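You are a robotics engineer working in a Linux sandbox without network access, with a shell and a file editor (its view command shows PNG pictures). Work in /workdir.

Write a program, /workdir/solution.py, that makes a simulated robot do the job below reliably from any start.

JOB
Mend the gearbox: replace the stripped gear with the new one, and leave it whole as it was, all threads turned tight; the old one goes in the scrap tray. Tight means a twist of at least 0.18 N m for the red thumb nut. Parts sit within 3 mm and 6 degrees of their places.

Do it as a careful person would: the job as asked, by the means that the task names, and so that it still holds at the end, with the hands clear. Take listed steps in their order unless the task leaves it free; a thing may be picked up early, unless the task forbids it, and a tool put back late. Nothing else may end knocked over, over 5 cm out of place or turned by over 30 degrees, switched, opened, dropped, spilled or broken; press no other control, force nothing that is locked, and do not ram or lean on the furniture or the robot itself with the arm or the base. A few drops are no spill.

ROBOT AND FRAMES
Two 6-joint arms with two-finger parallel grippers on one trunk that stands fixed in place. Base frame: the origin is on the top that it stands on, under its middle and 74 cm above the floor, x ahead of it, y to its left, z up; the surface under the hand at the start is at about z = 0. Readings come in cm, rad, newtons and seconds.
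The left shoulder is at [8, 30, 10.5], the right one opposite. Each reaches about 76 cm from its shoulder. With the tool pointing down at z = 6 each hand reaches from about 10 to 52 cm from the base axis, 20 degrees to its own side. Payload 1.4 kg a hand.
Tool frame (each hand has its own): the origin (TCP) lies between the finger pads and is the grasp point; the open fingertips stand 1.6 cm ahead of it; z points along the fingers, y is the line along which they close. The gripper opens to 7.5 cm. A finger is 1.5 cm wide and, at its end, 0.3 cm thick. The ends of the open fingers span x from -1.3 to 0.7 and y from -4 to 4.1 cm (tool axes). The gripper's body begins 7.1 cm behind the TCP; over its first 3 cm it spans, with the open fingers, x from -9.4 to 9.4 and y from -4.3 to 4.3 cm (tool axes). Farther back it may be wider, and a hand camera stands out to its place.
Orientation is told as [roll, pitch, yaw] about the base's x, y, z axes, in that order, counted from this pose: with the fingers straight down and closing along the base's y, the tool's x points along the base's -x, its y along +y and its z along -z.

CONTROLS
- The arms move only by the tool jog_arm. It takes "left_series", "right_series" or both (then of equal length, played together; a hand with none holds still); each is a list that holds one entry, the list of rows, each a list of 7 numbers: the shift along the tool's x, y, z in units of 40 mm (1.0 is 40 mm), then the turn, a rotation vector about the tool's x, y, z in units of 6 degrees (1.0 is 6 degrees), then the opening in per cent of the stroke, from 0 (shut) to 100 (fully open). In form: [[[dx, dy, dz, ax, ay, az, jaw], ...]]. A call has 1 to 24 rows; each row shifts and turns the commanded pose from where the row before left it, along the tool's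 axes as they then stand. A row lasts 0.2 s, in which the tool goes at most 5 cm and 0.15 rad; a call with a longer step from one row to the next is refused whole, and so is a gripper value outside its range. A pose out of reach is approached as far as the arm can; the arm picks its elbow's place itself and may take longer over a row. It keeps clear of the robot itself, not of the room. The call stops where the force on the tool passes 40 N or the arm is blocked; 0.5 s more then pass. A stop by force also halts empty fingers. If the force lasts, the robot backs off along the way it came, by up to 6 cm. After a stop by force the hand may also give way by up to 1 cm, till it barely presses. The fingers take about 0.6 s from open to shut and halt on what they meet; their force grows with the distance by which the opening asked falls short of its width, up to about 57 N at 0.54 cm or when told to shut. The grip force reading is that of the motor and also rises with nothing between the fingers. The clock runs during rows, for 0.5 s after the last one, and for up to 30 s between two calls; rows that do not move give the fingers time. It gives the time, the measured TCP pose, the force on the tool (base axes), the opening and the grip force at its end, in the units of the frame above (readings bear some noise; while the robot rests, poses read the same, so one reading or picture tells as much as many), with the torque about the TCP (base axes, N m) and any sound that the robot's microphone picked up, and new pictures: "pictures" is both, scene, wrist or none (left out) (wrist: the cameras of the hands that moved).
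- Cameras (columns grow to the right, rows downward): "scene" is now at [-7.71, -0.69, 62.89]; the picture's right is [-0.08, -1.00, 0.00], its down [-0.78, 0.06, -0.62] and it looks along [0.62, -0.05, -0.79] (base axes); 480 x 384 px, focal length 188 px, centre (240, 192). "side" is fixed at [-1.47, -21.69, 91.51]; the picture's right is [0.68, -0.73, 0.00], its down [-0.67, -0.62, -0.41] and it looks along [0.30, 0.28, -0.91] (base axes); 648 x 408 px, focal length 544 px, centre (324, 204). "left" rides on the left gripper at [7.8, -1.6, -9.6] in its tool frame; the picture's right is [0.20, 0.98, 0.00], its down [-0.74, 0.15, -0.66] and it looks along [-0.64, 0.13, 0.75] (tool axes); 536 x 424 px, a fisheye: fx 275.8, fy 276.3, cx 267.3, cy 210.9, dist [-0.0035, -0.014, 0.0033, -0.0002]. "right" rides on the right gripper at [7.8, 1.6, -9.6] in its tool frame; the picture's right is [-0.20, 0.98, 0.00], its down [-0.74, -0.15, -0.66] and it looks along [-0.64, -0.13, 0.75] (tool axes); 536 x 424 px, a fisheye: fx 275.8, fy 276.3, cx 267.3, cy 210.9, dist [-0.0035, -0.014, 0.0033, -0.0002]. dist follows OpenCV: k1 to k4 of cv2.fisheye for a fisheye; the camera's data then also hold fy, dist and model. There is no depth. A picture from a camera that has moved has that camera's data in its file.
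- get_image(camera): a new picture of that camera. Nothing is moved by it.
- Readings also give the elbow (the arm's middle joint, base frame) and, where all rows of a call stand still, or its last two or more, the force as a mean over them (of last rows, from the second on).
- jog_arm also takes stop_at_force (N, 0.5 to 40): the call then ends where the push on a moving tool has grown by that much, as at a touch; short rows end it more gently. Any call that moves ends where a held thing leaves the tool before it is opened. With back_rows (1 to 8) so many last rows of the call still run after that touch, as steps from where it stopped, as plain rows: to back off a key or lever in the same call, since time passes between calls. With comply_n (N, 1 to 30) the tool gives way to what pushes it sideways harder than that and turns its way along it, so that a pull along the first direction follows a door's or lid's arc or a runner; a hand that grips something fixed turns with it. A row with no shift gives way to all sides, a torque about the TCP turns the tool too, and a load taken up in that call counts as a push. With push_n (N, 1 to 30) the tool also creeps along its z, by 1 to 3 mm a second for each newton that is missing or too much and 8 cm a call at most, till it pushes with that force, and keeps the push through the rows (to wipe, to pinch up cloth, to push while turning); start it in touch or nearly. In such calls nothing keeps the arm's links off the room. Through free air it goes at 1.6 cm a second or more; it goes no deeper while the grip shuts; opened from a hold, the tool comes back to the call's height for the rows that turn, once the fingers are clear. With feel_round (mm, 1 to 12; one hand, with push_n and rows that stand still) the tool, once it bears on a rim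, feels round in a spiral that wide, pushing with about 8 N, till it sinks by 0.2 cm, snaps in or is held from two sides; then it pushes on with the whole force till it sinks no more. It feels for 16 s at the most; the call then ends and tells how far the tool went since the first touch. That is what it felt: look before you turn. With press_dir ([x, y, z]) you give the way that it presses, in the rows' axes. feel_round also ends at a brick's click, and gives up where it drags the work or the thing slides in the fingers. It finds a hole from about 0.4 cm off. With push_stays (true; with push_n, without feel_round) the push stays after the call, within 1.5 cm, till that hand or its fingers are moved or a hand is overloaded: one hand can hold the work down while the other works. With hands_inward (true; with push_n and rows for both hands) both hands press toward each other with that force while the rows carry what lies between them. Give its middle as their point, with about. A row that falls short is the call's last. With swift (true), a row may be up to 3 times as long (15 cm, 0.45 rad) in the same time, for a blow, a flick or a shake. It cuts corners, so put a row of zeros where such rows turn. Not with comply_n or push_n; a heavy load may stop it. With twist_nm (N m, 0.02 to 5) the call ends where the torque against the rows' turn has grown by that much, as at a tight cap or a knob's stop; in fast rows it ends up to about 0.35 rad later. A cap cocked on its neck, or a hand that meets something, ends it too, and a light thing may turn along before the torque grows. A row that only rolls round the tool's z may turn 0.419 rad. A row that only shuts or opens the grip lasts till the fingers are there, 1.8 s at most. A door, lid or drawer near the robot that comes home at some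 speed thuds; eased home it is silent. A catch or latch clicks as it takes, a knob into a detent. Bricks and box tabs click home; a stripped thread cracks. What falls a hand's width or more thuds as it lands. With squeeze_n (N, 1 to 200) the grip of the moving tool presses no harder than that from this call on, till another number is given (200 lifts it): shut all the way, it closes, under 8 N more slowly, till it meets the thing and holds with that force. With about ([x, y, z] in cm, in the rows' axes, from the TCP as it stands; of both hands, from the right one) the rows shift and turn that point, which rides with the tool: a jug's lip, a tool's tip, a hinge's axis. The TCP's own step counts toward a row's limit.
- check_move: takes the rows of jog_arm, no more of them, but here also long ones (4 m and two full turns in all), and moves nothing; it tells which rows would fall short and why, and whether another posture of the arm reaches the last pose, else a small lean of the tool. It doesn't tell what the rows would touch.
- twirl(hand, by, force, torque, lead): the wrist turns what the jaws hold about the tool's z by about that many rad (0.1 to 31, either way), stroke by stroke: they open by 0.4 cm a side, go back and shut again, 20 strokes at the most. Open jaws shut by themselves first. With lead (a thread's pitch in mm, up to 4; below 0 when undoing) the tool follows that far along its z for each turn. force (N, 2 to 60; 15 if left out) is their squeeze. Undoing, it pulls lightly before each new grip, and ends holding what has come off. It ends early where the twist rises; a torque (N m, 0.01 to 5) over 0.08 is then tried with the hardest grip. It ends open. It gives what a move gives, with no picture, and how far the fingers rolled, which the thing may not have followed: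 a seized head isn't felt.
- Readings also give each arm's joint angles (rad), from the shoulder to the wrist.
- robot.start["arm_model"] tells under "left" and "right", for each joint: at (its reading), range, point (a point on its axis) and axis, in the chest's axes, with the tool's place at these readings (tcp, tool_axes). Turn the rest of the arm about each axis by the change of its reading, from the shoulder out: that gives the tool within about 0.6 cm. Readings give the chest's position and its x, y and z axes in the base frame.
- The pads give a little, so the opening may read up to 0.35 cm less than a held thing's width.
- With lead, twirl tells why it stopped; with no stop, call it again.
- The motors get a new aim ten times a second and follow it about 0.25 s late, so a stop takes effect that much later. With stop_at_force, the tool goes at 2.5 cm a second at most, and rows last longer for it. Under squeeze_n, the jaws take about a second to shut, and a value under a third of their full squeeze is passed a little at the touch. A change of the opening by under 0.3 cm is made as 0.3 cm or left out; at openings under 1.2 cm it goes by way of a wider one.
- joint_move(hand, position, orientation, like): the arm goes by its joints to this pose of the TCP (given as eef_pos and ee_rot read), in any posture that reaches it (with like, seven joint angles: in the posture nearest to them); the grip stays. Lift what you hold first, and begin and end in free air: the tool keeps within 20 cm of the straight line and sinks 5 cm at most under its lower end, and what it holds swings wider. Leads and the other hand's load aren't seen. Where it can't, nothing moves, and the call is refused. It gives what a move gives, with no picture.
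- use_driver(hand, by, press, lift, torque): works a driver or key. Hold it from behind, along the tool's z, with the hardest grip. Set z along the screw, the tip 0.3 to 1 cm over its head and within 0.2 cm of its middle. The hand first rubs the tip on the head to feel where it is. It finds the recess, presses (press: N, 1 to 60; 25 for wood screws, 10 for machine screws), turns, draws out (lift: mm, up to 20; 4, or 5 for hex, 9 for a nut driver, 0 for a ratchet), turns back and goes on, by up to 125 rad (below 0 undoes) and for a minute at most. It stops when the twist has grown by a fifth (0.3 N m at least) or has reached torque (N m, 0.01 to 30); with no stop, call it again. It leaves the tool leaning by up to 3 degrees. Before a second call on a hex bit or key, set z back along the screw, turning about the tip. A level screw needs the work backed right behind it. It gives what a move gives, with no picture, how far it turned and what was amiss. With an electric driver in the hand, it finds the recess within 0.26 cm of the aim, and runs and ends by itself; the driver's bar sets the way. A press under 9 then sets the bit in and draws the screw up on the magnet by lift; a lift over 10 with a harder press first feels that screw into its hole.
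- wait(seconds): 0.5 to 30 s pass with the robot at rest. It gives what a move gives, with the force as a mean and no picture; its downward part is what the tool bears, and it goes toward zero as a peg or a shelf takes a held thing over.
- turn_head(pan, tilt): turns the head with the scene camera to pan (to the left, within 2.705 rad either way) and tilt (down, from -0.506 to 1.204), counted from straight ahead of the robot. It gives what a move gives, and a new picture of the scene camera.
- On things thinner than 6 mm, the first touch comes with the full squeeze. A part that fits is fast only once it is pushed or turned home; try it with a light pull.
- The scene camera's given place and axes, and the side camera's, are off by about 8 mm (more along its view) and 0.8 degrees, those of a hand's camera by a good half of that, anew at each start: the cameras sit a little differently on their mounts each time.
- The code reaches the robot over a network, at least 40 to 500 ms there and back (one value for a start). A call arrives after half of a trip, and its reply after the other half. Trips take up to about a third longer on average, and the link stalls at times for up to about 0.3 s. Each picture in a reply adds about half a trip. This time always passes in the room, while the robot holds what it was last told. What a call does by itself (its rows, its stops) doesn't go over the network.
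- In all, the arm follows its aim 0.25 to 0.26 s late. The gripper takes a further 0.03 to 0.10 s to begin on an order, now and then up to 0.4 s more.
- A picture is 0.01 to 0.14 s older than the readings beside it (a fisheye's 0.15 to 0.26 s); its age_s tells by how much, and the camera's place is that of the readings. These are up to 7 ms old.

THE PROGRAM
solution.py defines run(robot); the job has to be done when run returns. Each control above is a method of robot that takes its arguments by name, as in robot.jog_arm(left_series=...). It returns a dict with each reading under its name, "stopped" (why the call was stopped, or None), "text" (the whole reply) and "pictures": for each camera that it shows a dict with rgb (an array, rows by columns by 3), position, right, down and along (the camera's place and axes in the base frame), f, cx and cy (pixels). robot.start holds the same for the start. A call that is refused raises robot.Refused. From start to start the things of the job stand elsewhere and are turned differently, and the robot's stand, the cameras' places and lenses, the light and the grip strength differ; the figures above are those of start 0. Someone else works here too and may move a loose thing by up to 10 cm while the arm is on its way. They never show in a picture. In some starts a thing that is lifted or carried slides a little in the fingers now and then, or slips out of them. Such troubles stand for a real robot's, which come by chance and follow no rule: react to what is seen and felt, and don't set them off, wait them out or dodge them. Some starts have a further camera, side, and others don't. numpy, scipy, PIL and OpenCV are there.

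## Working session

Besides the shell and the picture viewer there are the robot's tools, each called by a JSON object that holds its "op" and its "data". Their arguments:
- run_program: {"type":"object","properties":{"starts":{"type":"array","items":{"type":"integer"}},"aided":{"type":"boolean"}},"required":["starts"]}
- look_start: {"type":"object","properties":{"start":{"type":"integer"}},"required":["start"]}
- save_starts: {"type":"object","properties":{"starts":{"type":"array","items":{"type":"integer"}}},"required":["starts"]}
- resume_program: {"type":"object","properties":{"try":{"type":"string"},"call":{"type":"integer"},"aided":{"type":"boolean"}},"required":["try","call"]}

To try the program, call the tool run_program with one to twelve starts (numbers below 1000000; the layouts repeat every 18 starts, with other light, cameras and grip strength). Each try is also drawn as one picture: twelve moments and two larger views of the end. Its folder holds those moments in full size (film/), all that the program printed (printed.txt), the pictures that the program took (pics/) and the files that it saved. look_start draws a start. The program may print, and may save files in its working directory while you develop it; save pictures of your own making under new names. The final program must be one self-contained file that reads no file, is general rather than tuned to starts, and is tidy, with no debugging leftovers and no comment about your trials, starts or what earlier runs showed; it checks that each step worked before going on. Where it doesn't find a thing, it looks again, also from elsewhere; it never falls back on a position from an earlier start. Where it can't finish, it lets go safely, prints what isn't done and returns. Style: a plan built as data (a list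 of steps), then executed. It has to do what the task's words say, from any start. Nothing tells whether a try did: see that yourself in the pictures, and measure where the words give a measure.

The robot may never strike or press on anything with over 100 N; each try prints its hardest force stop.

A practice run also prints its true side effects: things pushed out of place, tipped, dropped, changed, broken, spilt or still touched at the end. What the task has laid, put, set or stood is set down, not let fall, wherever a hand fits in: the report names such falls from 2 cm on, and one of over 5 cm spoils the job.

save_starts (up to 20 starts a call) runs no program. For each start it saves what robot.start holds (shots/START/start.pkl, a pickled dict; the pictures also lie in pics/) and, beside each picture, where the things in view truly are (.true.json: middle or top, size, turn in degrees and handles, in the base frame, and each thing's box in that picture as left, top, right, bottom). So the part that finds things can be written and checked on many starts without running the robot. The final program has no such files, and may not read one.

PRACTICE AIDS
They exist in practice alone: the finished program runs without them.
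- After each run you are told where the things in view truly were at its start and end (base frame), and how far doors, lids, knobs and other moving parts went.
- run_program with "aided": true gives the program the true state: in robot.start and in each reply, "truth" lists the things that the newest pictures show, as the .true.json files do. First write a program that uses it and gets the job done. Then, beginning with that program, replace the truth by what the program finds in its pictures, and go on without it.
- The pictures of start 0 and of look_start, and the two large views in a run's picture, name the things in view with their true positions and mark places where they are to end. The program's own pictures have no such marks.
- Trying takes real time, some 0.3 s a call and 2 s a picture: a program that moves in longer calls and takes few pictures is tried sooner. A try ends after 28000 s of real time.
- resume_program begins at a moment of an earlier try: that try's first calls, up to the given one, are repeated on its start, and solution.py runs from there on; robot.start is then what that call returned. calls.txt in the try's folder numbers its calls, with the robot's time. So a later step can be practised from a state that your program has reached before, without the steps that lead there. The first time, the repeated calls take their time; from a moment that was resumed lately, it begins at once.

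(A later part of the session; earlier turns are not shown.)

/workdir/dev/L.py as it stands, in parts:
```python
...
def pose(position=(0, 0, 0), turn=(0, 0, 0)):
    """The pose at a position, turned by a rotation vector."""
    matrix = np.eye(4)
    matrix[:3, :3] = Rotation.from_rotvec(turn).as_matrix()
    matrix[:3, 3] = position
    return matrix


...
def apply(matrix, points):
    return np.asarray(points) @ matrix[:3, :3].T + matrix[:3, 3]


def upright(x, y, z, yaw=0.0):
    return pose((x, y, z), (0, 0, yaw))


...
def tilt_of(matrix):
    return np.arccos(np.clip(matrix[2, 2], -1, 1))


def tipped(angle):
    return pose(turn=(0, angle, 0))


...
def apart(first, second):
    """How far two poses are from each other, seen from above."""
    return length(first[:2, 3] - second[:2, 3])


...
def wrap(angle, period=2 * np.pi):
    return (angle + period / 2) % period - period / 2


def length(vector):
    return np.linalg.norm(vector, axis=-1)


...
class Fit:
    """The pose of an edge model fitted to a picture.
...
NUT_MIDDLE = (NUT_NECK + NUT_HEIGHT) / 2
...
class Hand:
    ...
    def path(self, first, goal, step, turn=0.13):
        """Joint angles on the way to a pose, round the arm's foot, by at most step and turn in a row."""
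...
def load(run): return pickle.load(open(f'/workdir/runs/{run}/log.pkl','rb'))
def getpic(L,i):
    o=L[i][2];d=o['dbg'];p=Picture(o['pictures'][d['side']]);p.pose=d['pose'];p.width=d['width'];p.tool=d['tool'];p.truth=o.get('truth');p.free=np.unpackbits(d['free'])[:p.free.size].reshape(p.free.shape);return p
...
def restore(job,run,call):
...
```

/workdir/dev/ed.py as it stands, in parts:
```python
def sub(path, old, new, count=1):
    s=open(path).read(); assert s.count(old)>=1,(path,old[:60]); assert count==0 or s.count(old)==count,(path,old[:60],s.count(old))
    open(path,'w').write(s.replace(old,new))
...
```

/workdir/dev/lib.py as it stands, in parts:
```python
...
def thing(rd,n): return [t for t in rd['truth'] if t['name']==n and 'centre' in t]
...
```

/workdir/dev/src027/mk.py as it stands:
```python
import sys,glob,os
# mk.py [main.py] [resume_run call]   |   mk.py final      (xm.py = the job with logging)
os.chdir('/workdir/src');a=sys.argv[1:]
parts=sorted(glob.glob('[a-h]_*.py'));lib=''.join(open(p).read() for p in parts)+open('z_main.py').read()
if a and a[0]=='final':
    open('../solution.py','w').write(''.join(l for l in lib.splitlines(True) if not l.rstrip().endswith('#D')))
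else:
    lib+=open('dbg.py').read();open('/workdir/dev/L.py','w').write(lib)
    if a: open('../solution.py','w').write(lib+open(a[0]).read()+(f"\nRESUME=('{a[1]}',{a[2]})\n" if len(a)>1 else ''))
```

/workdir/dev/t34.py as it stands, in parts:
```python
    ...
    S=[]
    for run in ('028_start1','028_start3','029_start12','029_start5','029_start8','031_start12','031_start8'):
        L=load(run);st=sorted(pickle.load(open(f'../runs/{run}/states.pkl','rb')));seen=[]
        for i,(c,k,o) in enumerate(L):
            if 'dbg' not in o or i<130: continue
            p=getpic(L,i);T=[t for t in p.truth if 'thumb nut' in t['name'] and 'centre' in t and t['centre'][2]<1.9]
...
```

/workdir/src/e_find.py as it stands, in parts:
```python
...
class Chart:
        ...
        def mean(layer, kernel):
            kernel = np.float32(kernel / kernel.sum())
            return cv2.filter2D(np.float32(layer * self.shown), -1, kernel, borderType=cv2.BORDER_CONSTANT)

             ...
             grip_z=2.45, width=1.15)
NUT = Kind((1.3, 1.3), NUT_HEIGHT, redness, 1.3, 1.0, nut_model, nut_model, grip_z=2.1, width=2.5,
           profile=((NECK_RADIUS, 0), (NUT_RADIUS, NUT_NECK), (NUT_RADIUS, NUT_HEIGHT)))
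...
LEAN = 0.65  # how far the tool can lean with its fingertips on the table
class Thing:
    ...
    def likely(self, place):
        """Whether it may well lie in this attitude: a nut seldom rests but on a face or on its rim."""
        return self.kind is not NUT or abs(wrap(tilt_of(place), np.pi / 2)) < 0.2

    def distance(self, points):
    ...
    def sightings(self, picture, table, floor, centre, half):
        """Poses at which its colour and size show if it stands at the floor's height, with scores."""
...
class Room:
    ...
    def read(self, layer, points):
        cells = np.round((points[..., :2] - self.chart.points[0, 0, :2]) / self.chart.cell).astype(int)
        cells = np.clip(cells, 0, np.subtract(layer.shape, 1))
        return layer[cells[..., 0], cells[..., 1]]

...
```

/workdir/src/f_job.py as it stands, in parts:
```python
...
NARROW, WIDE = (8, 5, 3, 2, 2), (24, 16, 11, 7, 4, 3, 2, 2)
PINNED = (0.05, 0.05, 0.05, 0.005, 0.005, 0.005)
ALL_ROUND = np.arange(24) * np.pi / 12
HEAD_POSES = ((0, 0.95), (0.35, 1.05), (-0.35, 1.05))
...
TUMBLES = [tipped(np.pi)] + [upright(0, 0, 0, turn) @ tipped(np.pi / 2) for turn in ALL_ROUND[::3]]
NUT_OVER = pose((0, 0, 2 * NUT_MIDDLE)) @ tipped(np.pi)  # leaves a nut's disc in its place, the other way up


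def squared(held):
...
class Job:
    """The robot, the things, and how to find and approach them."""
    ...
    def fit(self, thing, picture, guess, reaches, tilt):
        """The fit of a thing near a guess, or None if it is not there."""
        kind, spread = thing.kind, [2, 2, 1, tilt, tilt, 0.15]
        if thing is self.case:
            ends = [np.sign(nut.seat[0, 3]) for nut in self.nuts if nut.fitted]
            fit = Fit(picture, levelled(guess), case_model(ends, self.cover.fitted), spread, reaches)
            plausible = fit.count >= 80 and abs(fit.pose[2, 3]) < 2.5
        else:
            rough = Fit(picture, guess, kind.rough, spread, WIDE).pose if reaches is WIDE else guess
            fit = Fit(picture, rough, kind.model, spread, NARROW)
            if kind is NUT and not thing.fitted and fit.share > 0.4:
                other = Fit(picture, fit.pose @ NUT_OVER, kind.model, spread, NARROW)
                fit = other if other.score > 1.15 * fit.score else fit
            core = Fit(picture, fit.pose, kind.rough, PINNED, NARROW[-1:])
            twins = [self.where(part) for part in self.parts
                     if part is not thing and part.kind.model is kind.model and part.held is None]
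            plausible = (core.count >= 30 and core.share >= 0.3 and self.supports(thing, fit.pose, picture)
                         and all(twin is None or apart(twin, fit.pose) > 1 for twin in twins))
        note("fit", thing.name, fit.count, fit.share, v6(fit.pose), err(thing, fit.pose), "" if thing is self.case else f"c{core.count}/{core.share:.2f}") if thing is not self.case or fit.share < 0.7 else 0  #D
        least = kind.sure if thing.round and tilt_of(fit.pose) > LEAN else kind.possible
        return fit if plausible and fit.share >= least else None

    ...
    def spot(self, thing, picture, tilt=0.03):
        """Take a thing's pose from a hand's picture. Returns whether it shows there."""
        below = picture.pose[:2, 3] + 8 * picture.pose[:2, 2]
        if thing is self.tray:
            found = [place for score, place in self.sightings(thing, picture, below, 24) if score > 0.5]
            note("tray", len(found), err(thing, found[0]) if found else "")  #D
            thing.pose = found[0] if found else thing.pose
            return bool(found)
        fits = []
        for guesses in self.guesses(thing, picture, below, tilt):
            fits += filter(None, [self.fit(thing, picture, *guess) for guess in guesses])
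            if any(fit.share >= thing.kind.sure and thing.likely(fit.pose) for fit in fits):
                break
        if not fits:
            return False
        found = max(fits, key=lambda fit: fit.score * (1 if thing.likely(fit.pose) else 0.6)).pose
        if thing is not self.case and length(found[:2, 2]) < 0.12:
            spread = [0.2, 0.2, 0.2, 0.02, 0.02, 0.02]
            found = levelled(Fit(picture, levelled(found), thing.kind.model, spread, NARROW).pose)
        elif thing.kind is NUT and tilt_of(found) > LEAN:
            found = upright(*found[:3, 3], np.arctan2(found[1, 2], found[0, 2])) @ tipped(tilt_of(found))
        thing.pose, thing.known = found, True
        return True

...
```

View /workdir/dev/v.png

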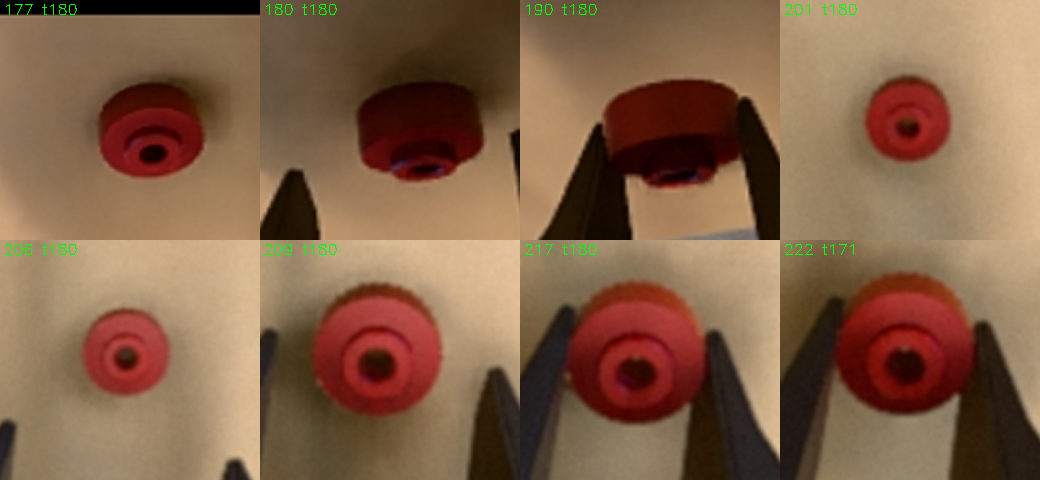

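```bash
cd /workdir && python3 - <<'E'
import sys; sys.path.insert(0,'dev')
from ed import *
sub('src/f_job.py','''                other = Fit(picture, fit.pose @ NUT_OVER, kind.model, spread, NARROW)
                fit = other if other.score > 1.15 * fit.score else fit
''','''                rests = [Fit(picture, rest, kind.model, STEADY, NARROW) for rest in nut_rests(fit.pose)]
                fit = max(fit, *rests, key=thing.rank)
''')
sub('src/f_job.py','''NUT_OVER = pose((0, 0, 2 * NUT_MIDDLE)) @ tipped(np.pi)  # leaves a nut's disc in its place, the other way up

''','''

def nut_rests(place):
    """The two poses nearest to this one, either way round, in which a nut stays on level ground."""
    tilt = tilt_of(place) - wrap(tilt_of(place), np.pi / 2)
    frame = upright(*apply(place, [0, 0, NUT_MIDDLE]), np.arctan2(place[1, 2], place[0, 2]))
    return [frame @ tipped(tilt + turn) @ pose((0, 0, -NUT_MIDDLE)) for turn in (0, np.pi)]

''')
sub('src/f_job.py','''ALL_ROUND = np''','''STEADY = (2, 2, 2, 0.02, 0.02, 0.02)
ALL_ROUND = np''')
sub('src/f_job.py','key=lambda fit: fit.score * (1 if thing.likely(fit.pose) else 0.6))','key=thing.rank)')
sub('src/e_find.py','''np.pi / 2)) < 0.2
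''','''np.pi / 2)) < 0.1

    def rank(self, fit):
        return fit.score * (1 if self.likely(fit.pose) else 0.6)
''')
E
python3 src/mk.py && cd dev && sed -i "s/'031_start12','031_start8')/'031_start12','031_start8','032_start12','033_start8')/; s/if 'dbg' not in o or i<130: continue/if 'dbg' not in o or i<{'032':136,'033':532}.get(run[:3],130): continue/" t34.py && rm nset.pkl && cat > t35.py <<'E'
# flat nuts: level fits both ways up
import sys;sys.argv=[sys.argv[0],'None','100000']
exec(open('t34.py').read().split('def one')[0])
S=[x for x in pickle.load(open('nset.pkl','rb')) if x['t']['tilt'] in (0,180)]
def one(k):
    x=S[k];job=Job(R);restore(job,x['run'],x['state']);p=getpic([(0,0,x['o'])],0);t=x['t'];th=job.nuts[0];th.pose=upright(*t['centre'][:2],0)
    s=job.sightings(th,p,t['centre'][:2],8)
    s=[q for _,q in s if apart(q,th.pose)<3.5]
    if not s: return None
    f=Fit(p,s[0],nut_model,[2,2,1,.03,.03,.15],WIDE);fs=[Fit(p,r,nut_model,STEADY,NARROW) for r in nut_rests(f.pose)]
    e,_,w,m,v=fs[1].dbg
    return t['tilt'],fs[0].score,fs[1].score,fs[0].share,fs[1].share,(m[-20:]<1).mean(),length(p.pose[:3,3]-t['centre']),x['run']+':%d'%x['i']
with Pool(2) as P: res=[r for r in P.map(one,range(len(S))) if r]
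for T in (0,180):
    A=np.array([r[:7] for r in res if r[0]==T and max(r[3:5])>.57]);print(T,len(A),'ratio',np.percentile(A[:,2]/A[:,1],[0,3,10,50,90,97,100]).round(2),'neck',np.percentile(A[:,5],[0,3,10,50,90,97,100]).round(2))
print([(r[7],r[0],round(r[2]/r[1],2),round(r[5],2)) for r in res if max(r[3:5])>.57 and (r[2]/r[1]>.95 if r[0]==0 else r[2]/r[1]<1.15)])
E
timeout 250 python3 t34.py None 1; timeout 200 python3 t35.py
```

```text
None 226 missed 10 wrong 14 cpu [0.8 3.7] share [0.72 0.8  0.95] z [-0.87 -0.47 -0.19  0.09  0.41]
   283:147 ok 91/90 z-1.0 0.98; 283:151 ok 91/90 z-0.9 0.90; 283:166 ok 93/90 z-1.0 0.91; 283:197 ok 0/90 z-0.5 0.68; 2912:749 miss 0/90 z-0.6 0.07; 2912:762 ok 0/90 z-0.1 0.74; 2912:765 ok 20/90 z-0.3 0.64; 2912:1025 ok 180/180 z0.5 0.94; 2912:1105 ok 0/90 z-0.3 0.74; 295:254 miss 0/180 z0.0 0.00; 298:413 ok 0/90 z4.9 0.77; 298:1030 ok 0/153 z-0.5 0.77; 3112:141 miss 0/180 z0.0 0.00; 3112:153 miss 0/180 z0.0 0.00; 318:233 ok 0/90 z-0.3 0.74; 318:542 ok 91/90 z-1.2 0.82; 318:548 miss 0/90 z-0.6 0.09; 318:610 miss 0/90 z-0.6 0.07; 318:639 miss 0/90 z-0.6 0.06; 3212:141 miss 0/180 z0.0 0.00; 338:543 miss 0/90 z-0.6 0.00; 338:547 miss 0/90 z-0.6 0.09; 338:571 ok 92/90 z0.9 0.79; 338:629 ok 0/90 z-0.4 0.82
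0 64 ratio [0.27 0.28 0.31 0.36 0.4  0.42 0.59] neck [0.   0.   0.   0.   0.   0.   0.05]
180 46 ratio [ 1.03  1.1   1.22  1.82  4.86  5.66 14.74] neck [0.4  0.42 0.52 0.85 1.   1.   1.  ]
[('028_start1:209', 180, np.float64(1.11), np.float64(0.65)), ('029_start5:257', 180, np.float64(1.1), np.float64(0.65)), ('031_start12:141', 180, np.float64(1.03), np.float64(1.0))]
```

```bash
cd /workdir && python3 - <<'E'
import sys; sys.path.insert(0,'dev')
from ed import *
sub('src/f_job.py','least = kind.sure if thing.round and tilt_of(fit.pose) > LEAN else kind.possible','least = 0.72 if thing.round and tilt_of(fit.pose) > LEAN else kind.possible')
sub('src/e_find.py','nut_model, nut_model, grip_z=2.1,','nut_model, nut_model, sure=0.86, grip_z=2.1,')
E
python3 src/mk.py && cd dev && timeout 280 python3 t34.py None 1; timeout 280 python3 t24.py nut stale 2 | cut -c1-220
```

```text
None 226 missed 7 wrong 10 cpu [1.3 3.7] share [0.72 0.82 0.95] z [-0.87 -0.47 -0.19  0.1   0.5 ]
   283:147 ok 91/90 z-1.0 0.98; 283:151 ok 91/90 z-0.9 0.90; 283:166 ok 93/90 z-1.0 0.91; 2912:765 ok 20/90 z-0.3 0.64; 2912:1025 ok 180/180 z0.5 0.94; 295:254 miss 0/180 z0.0 0.00; 298:413 ok 0/90 z4.9 0.77; 3112:141 miss 0/180 z0.0 0.00; 3112:153 miss 0/180 z0.0 0.00; 318:233 ok 0/90 z5.3 1.00; 318:542 ok 91/90 z-1.2 0.82; 318:548 miss 0/90 z-0.6 0.09; 318:610 miss 0/90 z-0.6 0.07; 338:543 miss 0/90 z-0.6 0.00; 338:547 miss 0/90 z-0.6 0.09; 338:571 ok 92/90 z0.9 0.79; 338:629 ok 0/90 z-0.4 0.82
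nut stale 35 missed 0 wrong 0 cpu [0.1 3.1] z err [-0.7 -0.6 -0.4 -0.3 -0.1]
low 34 count [83. 94. 94.] share [ 88. 100. 100. 100.]
tilted 1 count [87. 87. 87.] share [88.6 88.6 88.6 88.6]
core of true [66.  68.2 74.8] [57. 70. 88.] false [(0.57, 46.0, 0.48, 11.75), (0.9, 85.0, 0.9, 23.73), (0.86, 83.0, 0.86, 23.75), (0.67, 60.0, 0.69, 19.46), (0.59, 29.0, 0.44, 22.78), (0.88, 83.0, 0.88, 25.41), (0.88, 83
```

```bash
cd /workdir && ls src dev | head -120 && wc -l src/*.py && md5sum dev/fallback.py solution.py
```

```text
dev:
L.py
Mn.pkl
TR.pkl
arm.py
ba0.py
ba1.py
ba2.py
ba3.py
base.py
cam.py
dimfit.py
e1.py
e2.py
e3.py
e4.py
ed.py
fallback.py
final024.py
final025.py
fing.pkl
hand.py
kin.py
lay.py
lib.py
mk.sh
mkset.py
new.png
nset.pkl
nut.png
plot.py
rep.py
scenes0.png
scenes1.png
scenes2.png
set.pkl
show.py
side0.png
src014
src019
src023
src024
src025
src027
t0.py
t1.py
t10.py
t11.py
t12.py
t13.py
t14.py
t15.py
t16.py
t17.py
t18.py
t19.py
t2.py
t20.py
t21.py
t22.py
t23.py
t24.py
t25.py
t26.py
t27.py
t28.py
t29.py
t3.py
t30.py
t31.py
t32.py
t33.sh
t34.py
t35.py
t4.py
t5.py
t6.py
t7.py
t8.py
t9.py
trk.py
v.png
v3.png

src:
a_geo.py
b_cam.py
c_things.py
d_hand.py
dbg.py
e_find.py
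f_job.py
g_steps.py
mk.py
x1.py
x2.py
x3.py
x4.py
x5.py
x6.py
x7.py
xc.py
xd.py
xe.py
xf.py
xm.py
xn.py
xr.py
xs.py
xw.py
z_main.py
   185 src/a_geo.py
   199 src/b_cam.py
    95 src/c_things.py
   337 src/d_hand.py
    78 src/dbg.py
   225 src/e_find.py
   242 src/f_job.py
   581 src/g_steps.py
     9 src/mk.py
    34 src/x1.py
    63 src/x2.py
    76 src/x3.py
    37 src/x4.py
    20 src/x5.py
    25 src/x6.py
    17 src/x7.py
    24 src/xc.py
    21 src/xd.py
     7 src/xe.py
    25 src/xf.py
     5 src/xm.py
    29 src/xn.py
    11 src/xr.py
     8 src/xs.py
    27 src/xw.py
    65 src/z_main.py
  2445 total
dee5e9a9d504cfee375f4d086f159d1c  dev/fallback.py
a2a7d6aa46504ac841e43f42be5b0629  solution.py
```

```bash
cd /workdir && cat src/a_geo.py src/b_cam.py src/c_things.py
```

```text
"""Replace the stripped gear of the gearbox with the new one.

Lengths are in cm and angles in rad. Poses are 4 x 4 matrices.
"""
import re
from collections import namedtuple
from contextlib import suppress
from dataclasses import dataclass, replace

import cv2
import numpy as np
from scipy import ndimage
from scipy.optimize import least_squares
from scipy.spatial.transform import Rotation
import pickle  #D


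class Trouble(Exception):
    """A step did not do what it should."""


# ---------------------------------------------------------------- geometry

FINGERS_DOWN = np.diag([-1.0, 1.0, -1.0, 1.0])


def pose(position=(0, 0, 0), turn=(0, 0, 0)):
    """The pose at a position, turned by a rotation vector."""
    matrix = np.eye(4)
    matrix[:3, :3] = Rotation.from_rotvec(turn).as_matrix()
    matrix[:3, 3] = position
    return matrix


def from_axes(axes, position):
    matrix = pose(position)
    matrix[:3, :3] = Rotation.from_matrix(np.transpose(axes)).as_matrix()
    return matrix


def from_vector(vector):
    return pose(vector[:3], vector[3:])


def to_vector(matrix):
    return np.r_[matrix[:3, 3], Rotation.from_matrix(matrix[:3, :3]).as_rotvec()]


def inverse(matrix):
    result = np.eye(4)
    result[:3, :3] = matrix[:3, :3].T
    result[:3, 3] = -matrix[:3, :3].T @ matrix[:3, 3]
    return result


def apply(matrix, points):
    return np.asarray(points) @ matrix[:3, :3].T + matrix[:3, 3]


def upright(x, y, z, yaw=0.0):
    return pose((x, y, z), (0, 0, yaw))


def pointing_down(x, y, z, yaw):
    return upright(x, y, z, yaw) @ FINGERS_DOWN


def raised(matrix, height):
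    return pose((0, 0, height)) @ matrix


def yaw_of(matrix):
    """The turn about the vertical of an upright thing or of a tool that points down."""
    return np.arctan2(-matrix[0, 1], matrix[1, 1])


def tilt_of(matrix):
    return np.arccos(np.clip(matrix[2, 2], -1, 1))


def tipped(angle):
    return pose(turn=(0, angle, 0))


def levelled(matrix):
    """The nearest pose that is upright or upside down."""
    return upright(*matrix[:3, 3], yaw_of(matrix)) @ tipped(np.pi if matrix[2, 2] < 0 else 0)


def apart(first, second):
    """How far two poses are from each other, seen from above."""
    return length(first[:2, 3] - second[:2, 3])


def alike(first, second, tolerance):
    """Whether two poses lean the same way and are within a tolerance, seen from above."""
    return apart(first, second) < tolerance and length(first[:3, 2] - second[:3, 2]) < 0.2


def wrap(angle, period=2 * np.pi):
    return (angle + period / 2) % period - period / 2


def length(vector):
    return np.linalg.norm(vector, axis=-1)


def unit(vector):
    return vector / np.maximum(length(vector), 1e-9)[..., None]


class Chain:
    """Forward and inverse kinematics of one arm."""

    JOINTS = [0, 1, 3, 4, 5, 6]

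    def __init__(self, start, side):
        model = start["arm_model"][side]
        chest = np.array(start["chest position"])
        self.at = np.array(model["at"])[self.JOINTS]
        self.limits = np.array(model["range"])[self.JOINTS]
        self.points = np.array(model["point"])[self.JOINTS] + chest
        self.axes = unit(np.array(model["axis"])[self.JOINTS])
        self.home = from_axes(model["tool_axes"], np.array(model["tcp"]) + chest)
        self.mirror = np.sign(self.axes[0, 2])
        self.cross = np.array([np.cross(np.eye(3), axis) for axis in self.axes])
        self.shift = np.zeros(3)

    def relocate(self, shift):
        """Reckon from now on as if the whole arm stood that much further."""
        self.shift += shift
        self.points += shift
        self.home[:3, 3] += shift

    @property
    def foot(self):
        return self.points[0, :2]

    def jacobian(self, joints):
        """The tool's pose, and how it shifts and turns with each joint."""
        matrix = np.eye(4)
        points, axes = np.zeros((2, 6, 3))
        for i, angle in enumerate(joints - self.at):
            points[i] = matrix[:3, :3] @ self.points[i] + matrix[:3, 3]
            axes[i] = matrix[:3, :3] @ self.axes[i]
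            step, cross = np.eye(4), self.cross[i]
            step[:3, :3] += np.sin(angle) * cross + (1 - np.cos(angle)) * cross @ cross
            step[:3, 3] = self.points[i] - step[:3, :3] @ self.points[i]
            matrix = matrix @ step
        matrix = matrix @ self.home
        return matrix, np.vstack([np.cross(axes, matrix[:3, 3] - points).T, axes.T])

    def forward(self, joints):
        return self.jacobian(joints)[0]

    def polar(self, matrix):
        """Distance, bearing and height of a pose from the arm's foot."""
        x, y = matrix[:2, 3] - self.foot
        return np.array([np.hypot(x, y), np.arctan2(y, x), matrix[2, 3]])

    def position(self, distance, bearing, height):
        return np.r_[self.foot + distance * np.array([np.cos(bearing), np.sin(bearing)]), height]

    def backward(self, goal):
        """The joint angles that give the goal pose with the elbow up, or None."""
        bearing = self.polar(goal)[1]
        joints = np.array([self.mirror * bearing, 0.3, 1.7, 1.2, np.pi / 2, self.mirror * wrap(bearing - yaw_of(goal))])
        weight = np.array([1, 1, 1, 20, 20, 20.0])
        for _ in range(30):
            matrix, jacobian = self.jacobian(joints)
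            turn = Rotation.from_matrix(goal[:3, :3] @ matrix[:3, :3].T).as_rotvec()
            error = weight * np.r_[goal[:3, 3] - matrix[:3, 3], turn]
            if np.abs(error).max() < 1e-5:
                return joints
            jacobian *= weight[:, None]
            step = np.linalg.solve(jacobian.T @ jacobian + 1e-3 * np.eye(6), jacobian.T @ error)
            joints += step * min(1, 0.5 / np.abs(step).max())
        return None

    def margin(self, joints):
        """How far the joints stay from their limits; below zero if out of reach."""
        if joints is None:
            return -1.0
        return min((joints - self.limits[:, 0]).min(), (self.limits[:, 1] - joints).min())


# ------------------------------------------------------------------ cameras

class Picture:
    """One picture with the model of its lens."""

    def __init__(self, data):
        self.rgb = data["rgb"]
        self.focal = np.array([data["f"], data.get("fy", data["f"])])
        self.centre = np.array([data["cx"], data["cy"]])
        self.fisheye = data["dist"] if data.get("model") == "fisheye" else None
        self.pose = from_axes([data["right"], data["down"], data["along"]], data["position"])
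        self.smooth = cv2.GaussianBlur(self.rgb.astype(np.float32), (0, 0), 0.6)
        self.free = np.zeros(self.rgb.shape[:2], np.uint8)
        self.free[2:-2, 2:-2] = 1

    def stretch(self, angle):
        return np.polyval([*self.fisheye[::-1], 1], angle ** 2)

    def project(self, points):
        """Pixels of points given in the camera's frame."""
        points = np.asarray(points, float)
        if self.fisheye is None:
            return points[..., :2] / np.maximum(points[..., 2:], 1e-3) * self.focal + self.centre
        angle = np.arctan2(length(points[..., :2]), points[..., 2])
        return unit(points[..., :2]) * (angle * self.stretch(angle))[..., None] * self.focal + self.centre

    def pixels(self, points):
        """Pixels of points given in the base frame."""
        return self.project(apply(inverse(self.pose), points))

    def colours(self, pixels):
        x, y = np.float32(pixels[..., 0]), np.float32(pixels[..., 1])
        return cv2.remap(self.smooth, x, y, cv2.INTER_CUBIC, borderMode=cv2.BORDER_REPLICATE)

    def shows(self, pixels):
        x, y = np.float32(pixels[..., 0]), np.float32(pixels[..., 1])
        return cv2.remap(self.free, x, y, cv2.INTER_NEAREST, borderValue=0) > 0


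# ------------------------------------------------------------- edge fitting
# An edge model is an array with one row for each point of an edge: the point,
# the edge's direction, the side that is brighter, and the mix of red, green
# and blue in which it is brighter.

RED, GREEN, BLUE = np.eye(3)
NOT_RED = GREEN - 0.4 * RED
WARM = RED - 0.6 * BLUE


def straight_edge(start, end, bright_side, mix, count, span=(0.02, 0.98)):
    start, end = np.array(start, float), np.array(end, float)
    points = start + np.linspace(*span, count)[:, None] * (end - start)
    return np.c_[points, np.tile(np.r_[unit(end - start), bright_side, mix], (count, 1))]


def round_edge(centre, radius, sign, mix, count):
    """A level circle that is brighter outside (sign 1) or inside (sign -1)."""
    angle = np.arange(count) * 2 * np.pi / count
    out = np.c_[np.cos(angle), np.sin(angle), 0 * angle]
    return np.c_[centre + radius * out, np.cross([0, 0, 1], out), sign * out, np.tile(mix, (count, 1))]


def cylinder_outline(eye, radius, bottom, top, sign, mix, count):
    """The outline of a cylinder round the z axis."""
    edges = []
    for z, facing in ((bottom, eye[2] < bottom), (top, eye[2] > top)):
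        circle = round_edge([0, 0, z], radius, sign, mix, count)
        edges.append(circle[(circle[:, :2] @ eye[:2] > radius ** 2) != facing])
    if length(eye[:2]) > 2 * radius:
        for way in (1, -1):
            angle = np.arctan2(eye[1], eye[0]) + way * np.arccos(radius / length(eye[:2]))
            out = np.array([np.cos(angle), np.sin(angle), 0])
            edges.append(straight_edge(radius * out + [0, 0, bottom], radius * out + [0, 0, top],
                                       sign * out, mix, 5, (0.15, 0.85)))
    return np.vstack(edges)


def box_outline(eye, low, high, mix, spacing=0.15):
    """The outline of a box that is darker than what lies behind it."""
    corners = np.array([low, high], float)
    edges = []
    for a, b, along in ((0, 1, 2), (1, 2, 0), (2, 0, 1)):
        for i, j in np.ndindex(2, 2):
            outward = np.zeros(3)
            outward[[a, b]] = 2 * i - 1, 2 * j - 1
            ends = corners.copy()
            ends[:, a], ends[:, b] = corners[i, a], corners[j, b]
            facing = (eye - ends[0]) * outward > 0
            if facing[a] != facing[b]:
                outward[a if facing[a] else b] = 0
                size = corners[1, along] - corners[0, along]
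                span = (0.15 / size, 1 - 0.15 / size)
                side = outward - np.dot(outward, unit(eye - ends[0])) * unit(eye - ends[0])
                edges.append(straight_edge(*ends, side, mix, int(size / spacing), span))
    return np.vstack(edges)


def rectangle_edge(half_x, half_y, z, sign, mix, spacing=0.35):
    """A level rectangle that is brighter outside (sign 1) or inside (sign -1)."""
    edges = []
    for s in (1, -1):
        edges.append(straight_edge([-half_x, s * half_y, z], [half_x, s * half_y, z],
                                   [0, s * sign, 0], mix, int(2 * half_x / spacing)))
        edges.append(straight_edge([s * half_x, -half_y, z], [s * half_x, half_y, z],
                                   [s * sign, 0, 0], mix, int(2 * half_y / spacing)))
    return np.vstack(edges)


def find_edges(picture, seen_as, edges, reach):
    """Seek each edge point across its edge: pixels, normals, weights, and which are in view."""
    def project(points):
        return picture.project(apply(seen_as, points))

    pixels = project(edges[:, :3])
    along = unit(project(edges[:, :3] + 0.01 * edges[:, 3:6]) - pixels)
    across = along[:, ::-1] * [-1, 1]
    bright = project(edges[:, :3] + 0.01 * edges[:, 6:9]) - pixels
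    across *= np.where((across * bright).sum(1) < 0, -1, 1)[:, None]
    steps = np.arange(-reach - 1, reach + 1.01, 0.5)
    line = pixels[:, None] + steps[None, :, None] * across[:, None]
    colours = np.mean([picture.colours(line + k * along[:, None]) for k in (-1, 0, 1)], 0)
    profile = (colours * edges[:, None, 9:12]).sum(2)
    slope = profile[:, 2:] - profile[:, :-2]
    before, middle, after = slope[:, :-2], slope[:, 1:-1], slope[:, 2:]
    steps, shown = steps[2:-2], picture.shows(line)[:, 2:-2]
    peak = (middle >= before) & (middle > after) & shown
    score = np.where(peak, np.sqrt(np.maximum(middle, 0)) * np.exp(-0.5 * (steps / reach) ** 2), 0)
    best = np.arange(len(edges)), score.argmax(1)
    a, b, c = before[best], middle[best], after[best]
    shift = steps[best[1]] + 0.25 * (a - c) / np.minimum(a - 2 * b + c, -1e-6)
    in_view = shown[:, len(steps) // 2]
    found = (score[best] > 0) & (b > 4) & in_view
    return pixels + shift[:, None] * across, across, np.where(found, np.minimum(b / 15, 1), 0), in_view


class Fit:
    """The pose of an edge model fitted to a picture.

    The model is a function from the camera's place, in the thing's frame, to the edges
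    that show from there. Spread says how far the thing may be from the guess, along and
    about its own axes. Count is the number of edge points that were met, and share their
    part of those in view, lengthwise or crosswise, whichever is less.
    """

    def __init__(self, picture, guess, model, spread, reaches):
        start = inverse(picture.pose) @ guess
        change, prior = np.zeros(6), np.asarray(spread, float) ** -2
        self.pose, self.count, self.share = guess, 0, 0.0
        for reach in reaches:
            seen_as = start @ from_vector(change)
            edges = model(inverse(seen_as)[:3, 3])
            if len(edges) == 0:
                return
            pixels, across, weight, in_view = find_edges(picture, seen_as, edges, reach)

            def misses(vector):
                points = apply(start @ from_vector(vector), edges[:, :3])
                return ((picture.project(points) - pixels) * across).sum(1)

            change, miss = robust_steps(misses, change, weight, max(0.6, reach / 2.5), prior)
        self.pose = guess @ from_vector(change)
        miss = np.where(weight > 0, np.abs(miss), np.inf)
        lengthwise = np.abs(edges[:, 3]) > 0.7
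        groups = [in_view & lengthwise, in_view & ~lengthwise]
        self.count = int((miss < 1).sum())
        self.share = min([(miss[group] < 1).mean() for group in groups if group.sum() > 8], default=0.0)
        self.dbg = edges, pixels, weight, miss, in_view  #D

    @property
    def score(self):
        return self.count * self.share ** 2


def robust_steps(misses, vector, weight, scale, prior):
    """A few Gauss-Newton steps that discount misses beyond the scale."""
    for _ in range(4):
        miss = misses(vector)
        jacobian = np.transpose([(misses(vector + step) - miss) / 1e-4 for step in 1e-4 * np.eye(6)])
        trust = weight / (1 + (miss / scale) ** 2) ** 2 / scale ** 2
        normal = jacobian.T @ (jacobian * trust[:, None]) + np.diag(prior)
        vector = vector - np.linalg.solve(normal, jacobian.T @ (trust * miss) + prior * vector)
    return vector, misses(vector)


def behind_box(points, eye, low, high):
    rays = np.where(np.abs(eye - points) < 1e-9, 1e-9, eye - points)
    a, b = (np.array(low) - points) / rays, (np.array(high) - points) / rays
    return np.maximum(np.minimum(a, b).max(1), 0) < np.minimum(np.maximum(a, b).min(1), 1)


def behind_cylinder(points, eye, centre, radius, bottom, top):
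    rays = eye - points
    ends = np.clip((np.array([[bottom], [top]]) - points[:, 2]) / rays[:, 2], 0, 1)
    first, last = ends.min(0), ends.max(0)
    nearest = ((np.array(centre) - points[:, :2]) * rays[:, :2]).sum(1) / np.maximum(length(rays[:, :2]) ** 2, 1e-9)
    nearest = np.clip(nearest, first, last)[:, None]
    return (last > first) & (length(points[:, :2] + nearest * rays[:, :2] - centre) < radius)


# --------------------------------------------------------------- the things
# The gearbox's frame lies on the table under its middle, x towards the large gear.

CASE_HALF = (9.6, 3.7)
CASE_TOP = 5.2
WELL_HALF = (7.31, 3.41)
WELL_FLOOR = 2.72
PLATE_TOP = 2.28
STUD_X = 8.4
STUD_TOP = 6.4
COVER_TOP = 5.7
SHAFT_X = -1.16
GEARS = ((-4.8, 1.6), (SHAFT_X, 2.4), (3.68, 2.8))  # x and outer radius
COVER_PLATE, HOLE_RADIUS = 0.5, 0.37
HANDLE_HALF, HANDLE_TOP = (1.94, 0.56), 2.3
GEAR_RADIUS, GEAR_ROOT, HUB_RADIUS, GEAR_DISC, GEAR_HEIGHT = 2.4, 1.95, 0.8, 0.8, 2.37
NUT_RADIUS, NECK_RADIUS, NUT_NECK, NUT_HEIGHT = 1.267, 0.65, 0.455, 1.395
NUT_MIDDLE = (NUT_NECK + NUT_HEIGHT) / 2

CASE_EDGES = np.vstack(
    [rectangle_edge(*CASE_HALF, CASE_TOP, -1, BLUE), rectangle_edge(*WELL_HALF, CASE_TOP, 1, BLUE),
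     rectangle_edge(*WELL_HALF, WELL_FLOOR, -1, BLUE)]
    + [round_edge([x, y, PLATE_TOP], 0.25, 1, RED, 10) for x in (10.2, -10.2) for y in (4.8, -4.8)])


def case_model(nuts, covered):
    """The gearbox with nuts on the given ends, with or without its cover."""
    def model(eye):
        points, sides = CASE_EDGES[:, :3], CASE_EDGES[:, 6:9]
        floor, plate = points[:, 2] == WELL_FLOOR, points[:, 2] == PLATE_TOP
        rim = ~floor & ~plate & (np.abs(points[:, :2]) < np.add(WELL_HALF, 0.1)).all(1)
        through = points + (eye - points) * ((CASE_TOP - points[:, 2]) / (eye[2] - points[:, 2]))[:, None]
        hidden = floor & (np.abs(through[:, :2]) > np.subtract(WELL_HALF, 0.15)).any(1)
        outline = np.add(CASE_HALF, 0.15)
        hidden |= plate & behind_box(points, eye, [*-outline, PLATE_TOP + 0.05], [*outline, COVER_TOP])
        hidden |= rim & ((unit(eye - points) * sides).sum(1) > -0.06)
        for x, radius in GEARS:
            hidden |= behind_cylinder(points, eye, (x, 0), radius + 0.1, 2.8, 3.6)
            hidden |= behind_cylinder(points, eye, (x, 0), 0.95, 2.8, 5.1)
        for end in (1, -1):
            shape = (1.45, 5.6, 7.2) if end in nuts else (0.4, 5.3, STUD_TOP)
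            hidden |= behind_cylinder(points, eye, (end * STUD_X, 0), *shape)
        if covered:
            hidden |= behind_box(points, eye, [-2.15, -0.75, 5.6], [2.15, 0.75, 7.6])
        return CASE_EDGES[~hidden]
    return model


def nut_model(eye):
    """A thumb nut, a disc on a short neck; its frame lies in the middle of its lower face."""
    sizes, edges = [(NUT_RADIUS, NUT_NECK, NUT_HEIGHT), (NECK_RADIUS, 0, NUT_NECK)], []
    for own, (radius, bottom, top), count in zip(sizes, sizes[::-1], (64, 32)):
        outline = cylinder_outline(eye, *own, 1, GREEN, count)
        beyond = 2 * outline[:, :3] - eye
        edges.append(outline[~behind_cylinder(beyond, eye, (0, 0), radius, bottom - 0.03, top + 0.03)])
    face = NUT_HEIGHT if eye[2] > 0 else 0
    if abs(eye[2] - face) > 0.3 * length(eye):
        edges.append(round_edge([0, 0, face], 0.325, 1, RED, 20))
    if eye[2] < -0.6 * length(eye):
        edges.append(round_edge([0, 0, 0], NECK_RADIUS, -1, RED, 20))
    return np.vstack(edges)


def handle_model(eye):
    """The cover's red handle; the cover's frame lies in the middle of its lower face."""
    return box_outline(eye, [-HANDLE_HALF[0], -HANDLE_HALF[1], COVER_PLATE], [*HANDLE_HALF, HANDLE_TOP], NOT_RED)


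def cover_model(eye):
    """The handle with the faint edges and holes of the clear plate."""
    holes = [round_edge([x, 0, COVER_PLATE], HOLE_RADIUS, -1, WARM, 16) for x in (STUD_X, -STUD_X)]
    plate = box_outline(eye, [-CASE_HALF[0], -CASE_HALF[1], 0], [*CASE_HALF, COVER_PLATE], WARM, 0.3)
    return np.vstack([handle_model(eye), plate, *holes])


def gear_model(eye):
    """The disc and bore of the middle gear; its frame lies in the middle of its lower face."""
    disc = round_edge([0, 0, GEAR_DISC], GEAR_ROOT, -1, RED, 88)
    hidden = behind_cylinder(disc[:, :3], eye, (0, 0), HUB_RADIUS + 0.1, GEAR_DISC, GEAR_HEIGHT + 0.05)
    return np.vstack([disc[~hidden], round_edge([0, 0, GEAR_HEIGHT], 0.335, 1, RED, 24)])


def tooth_phase(picture, gear, teeth, radius, z, mix):
    """The angle of a tooth in the gear's frame."""
    ring = round_edge([0, 0, z], radius, 1, mix, 12 * teeth)[:, :3]
    pixels = picture.pixels(apply(gear, ring))[None]
    values = picture.colours(pixels)[0] @ mix
    values -= ndimage.uniform_filter1d(values, 12, mode="wrap")
    eye = apply(inverse(gear), picture.pose[:3, 3])
    use = ndimage.minimum_filter1d(picture.shows(pixels)[0], 12, mode="wrap")
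    use &= ~behind_cylinder(ring, eye, (0, 0), HUB_RADIUS + 0.1, GEAR_DISC, GEAR_HEIGHT)
    wave = (values * np.exp(1j * teeth * np.arctan2(ring[:, 1], ring[:, 0])))[use].sum()
    return np.angle(wave) / teeth
```

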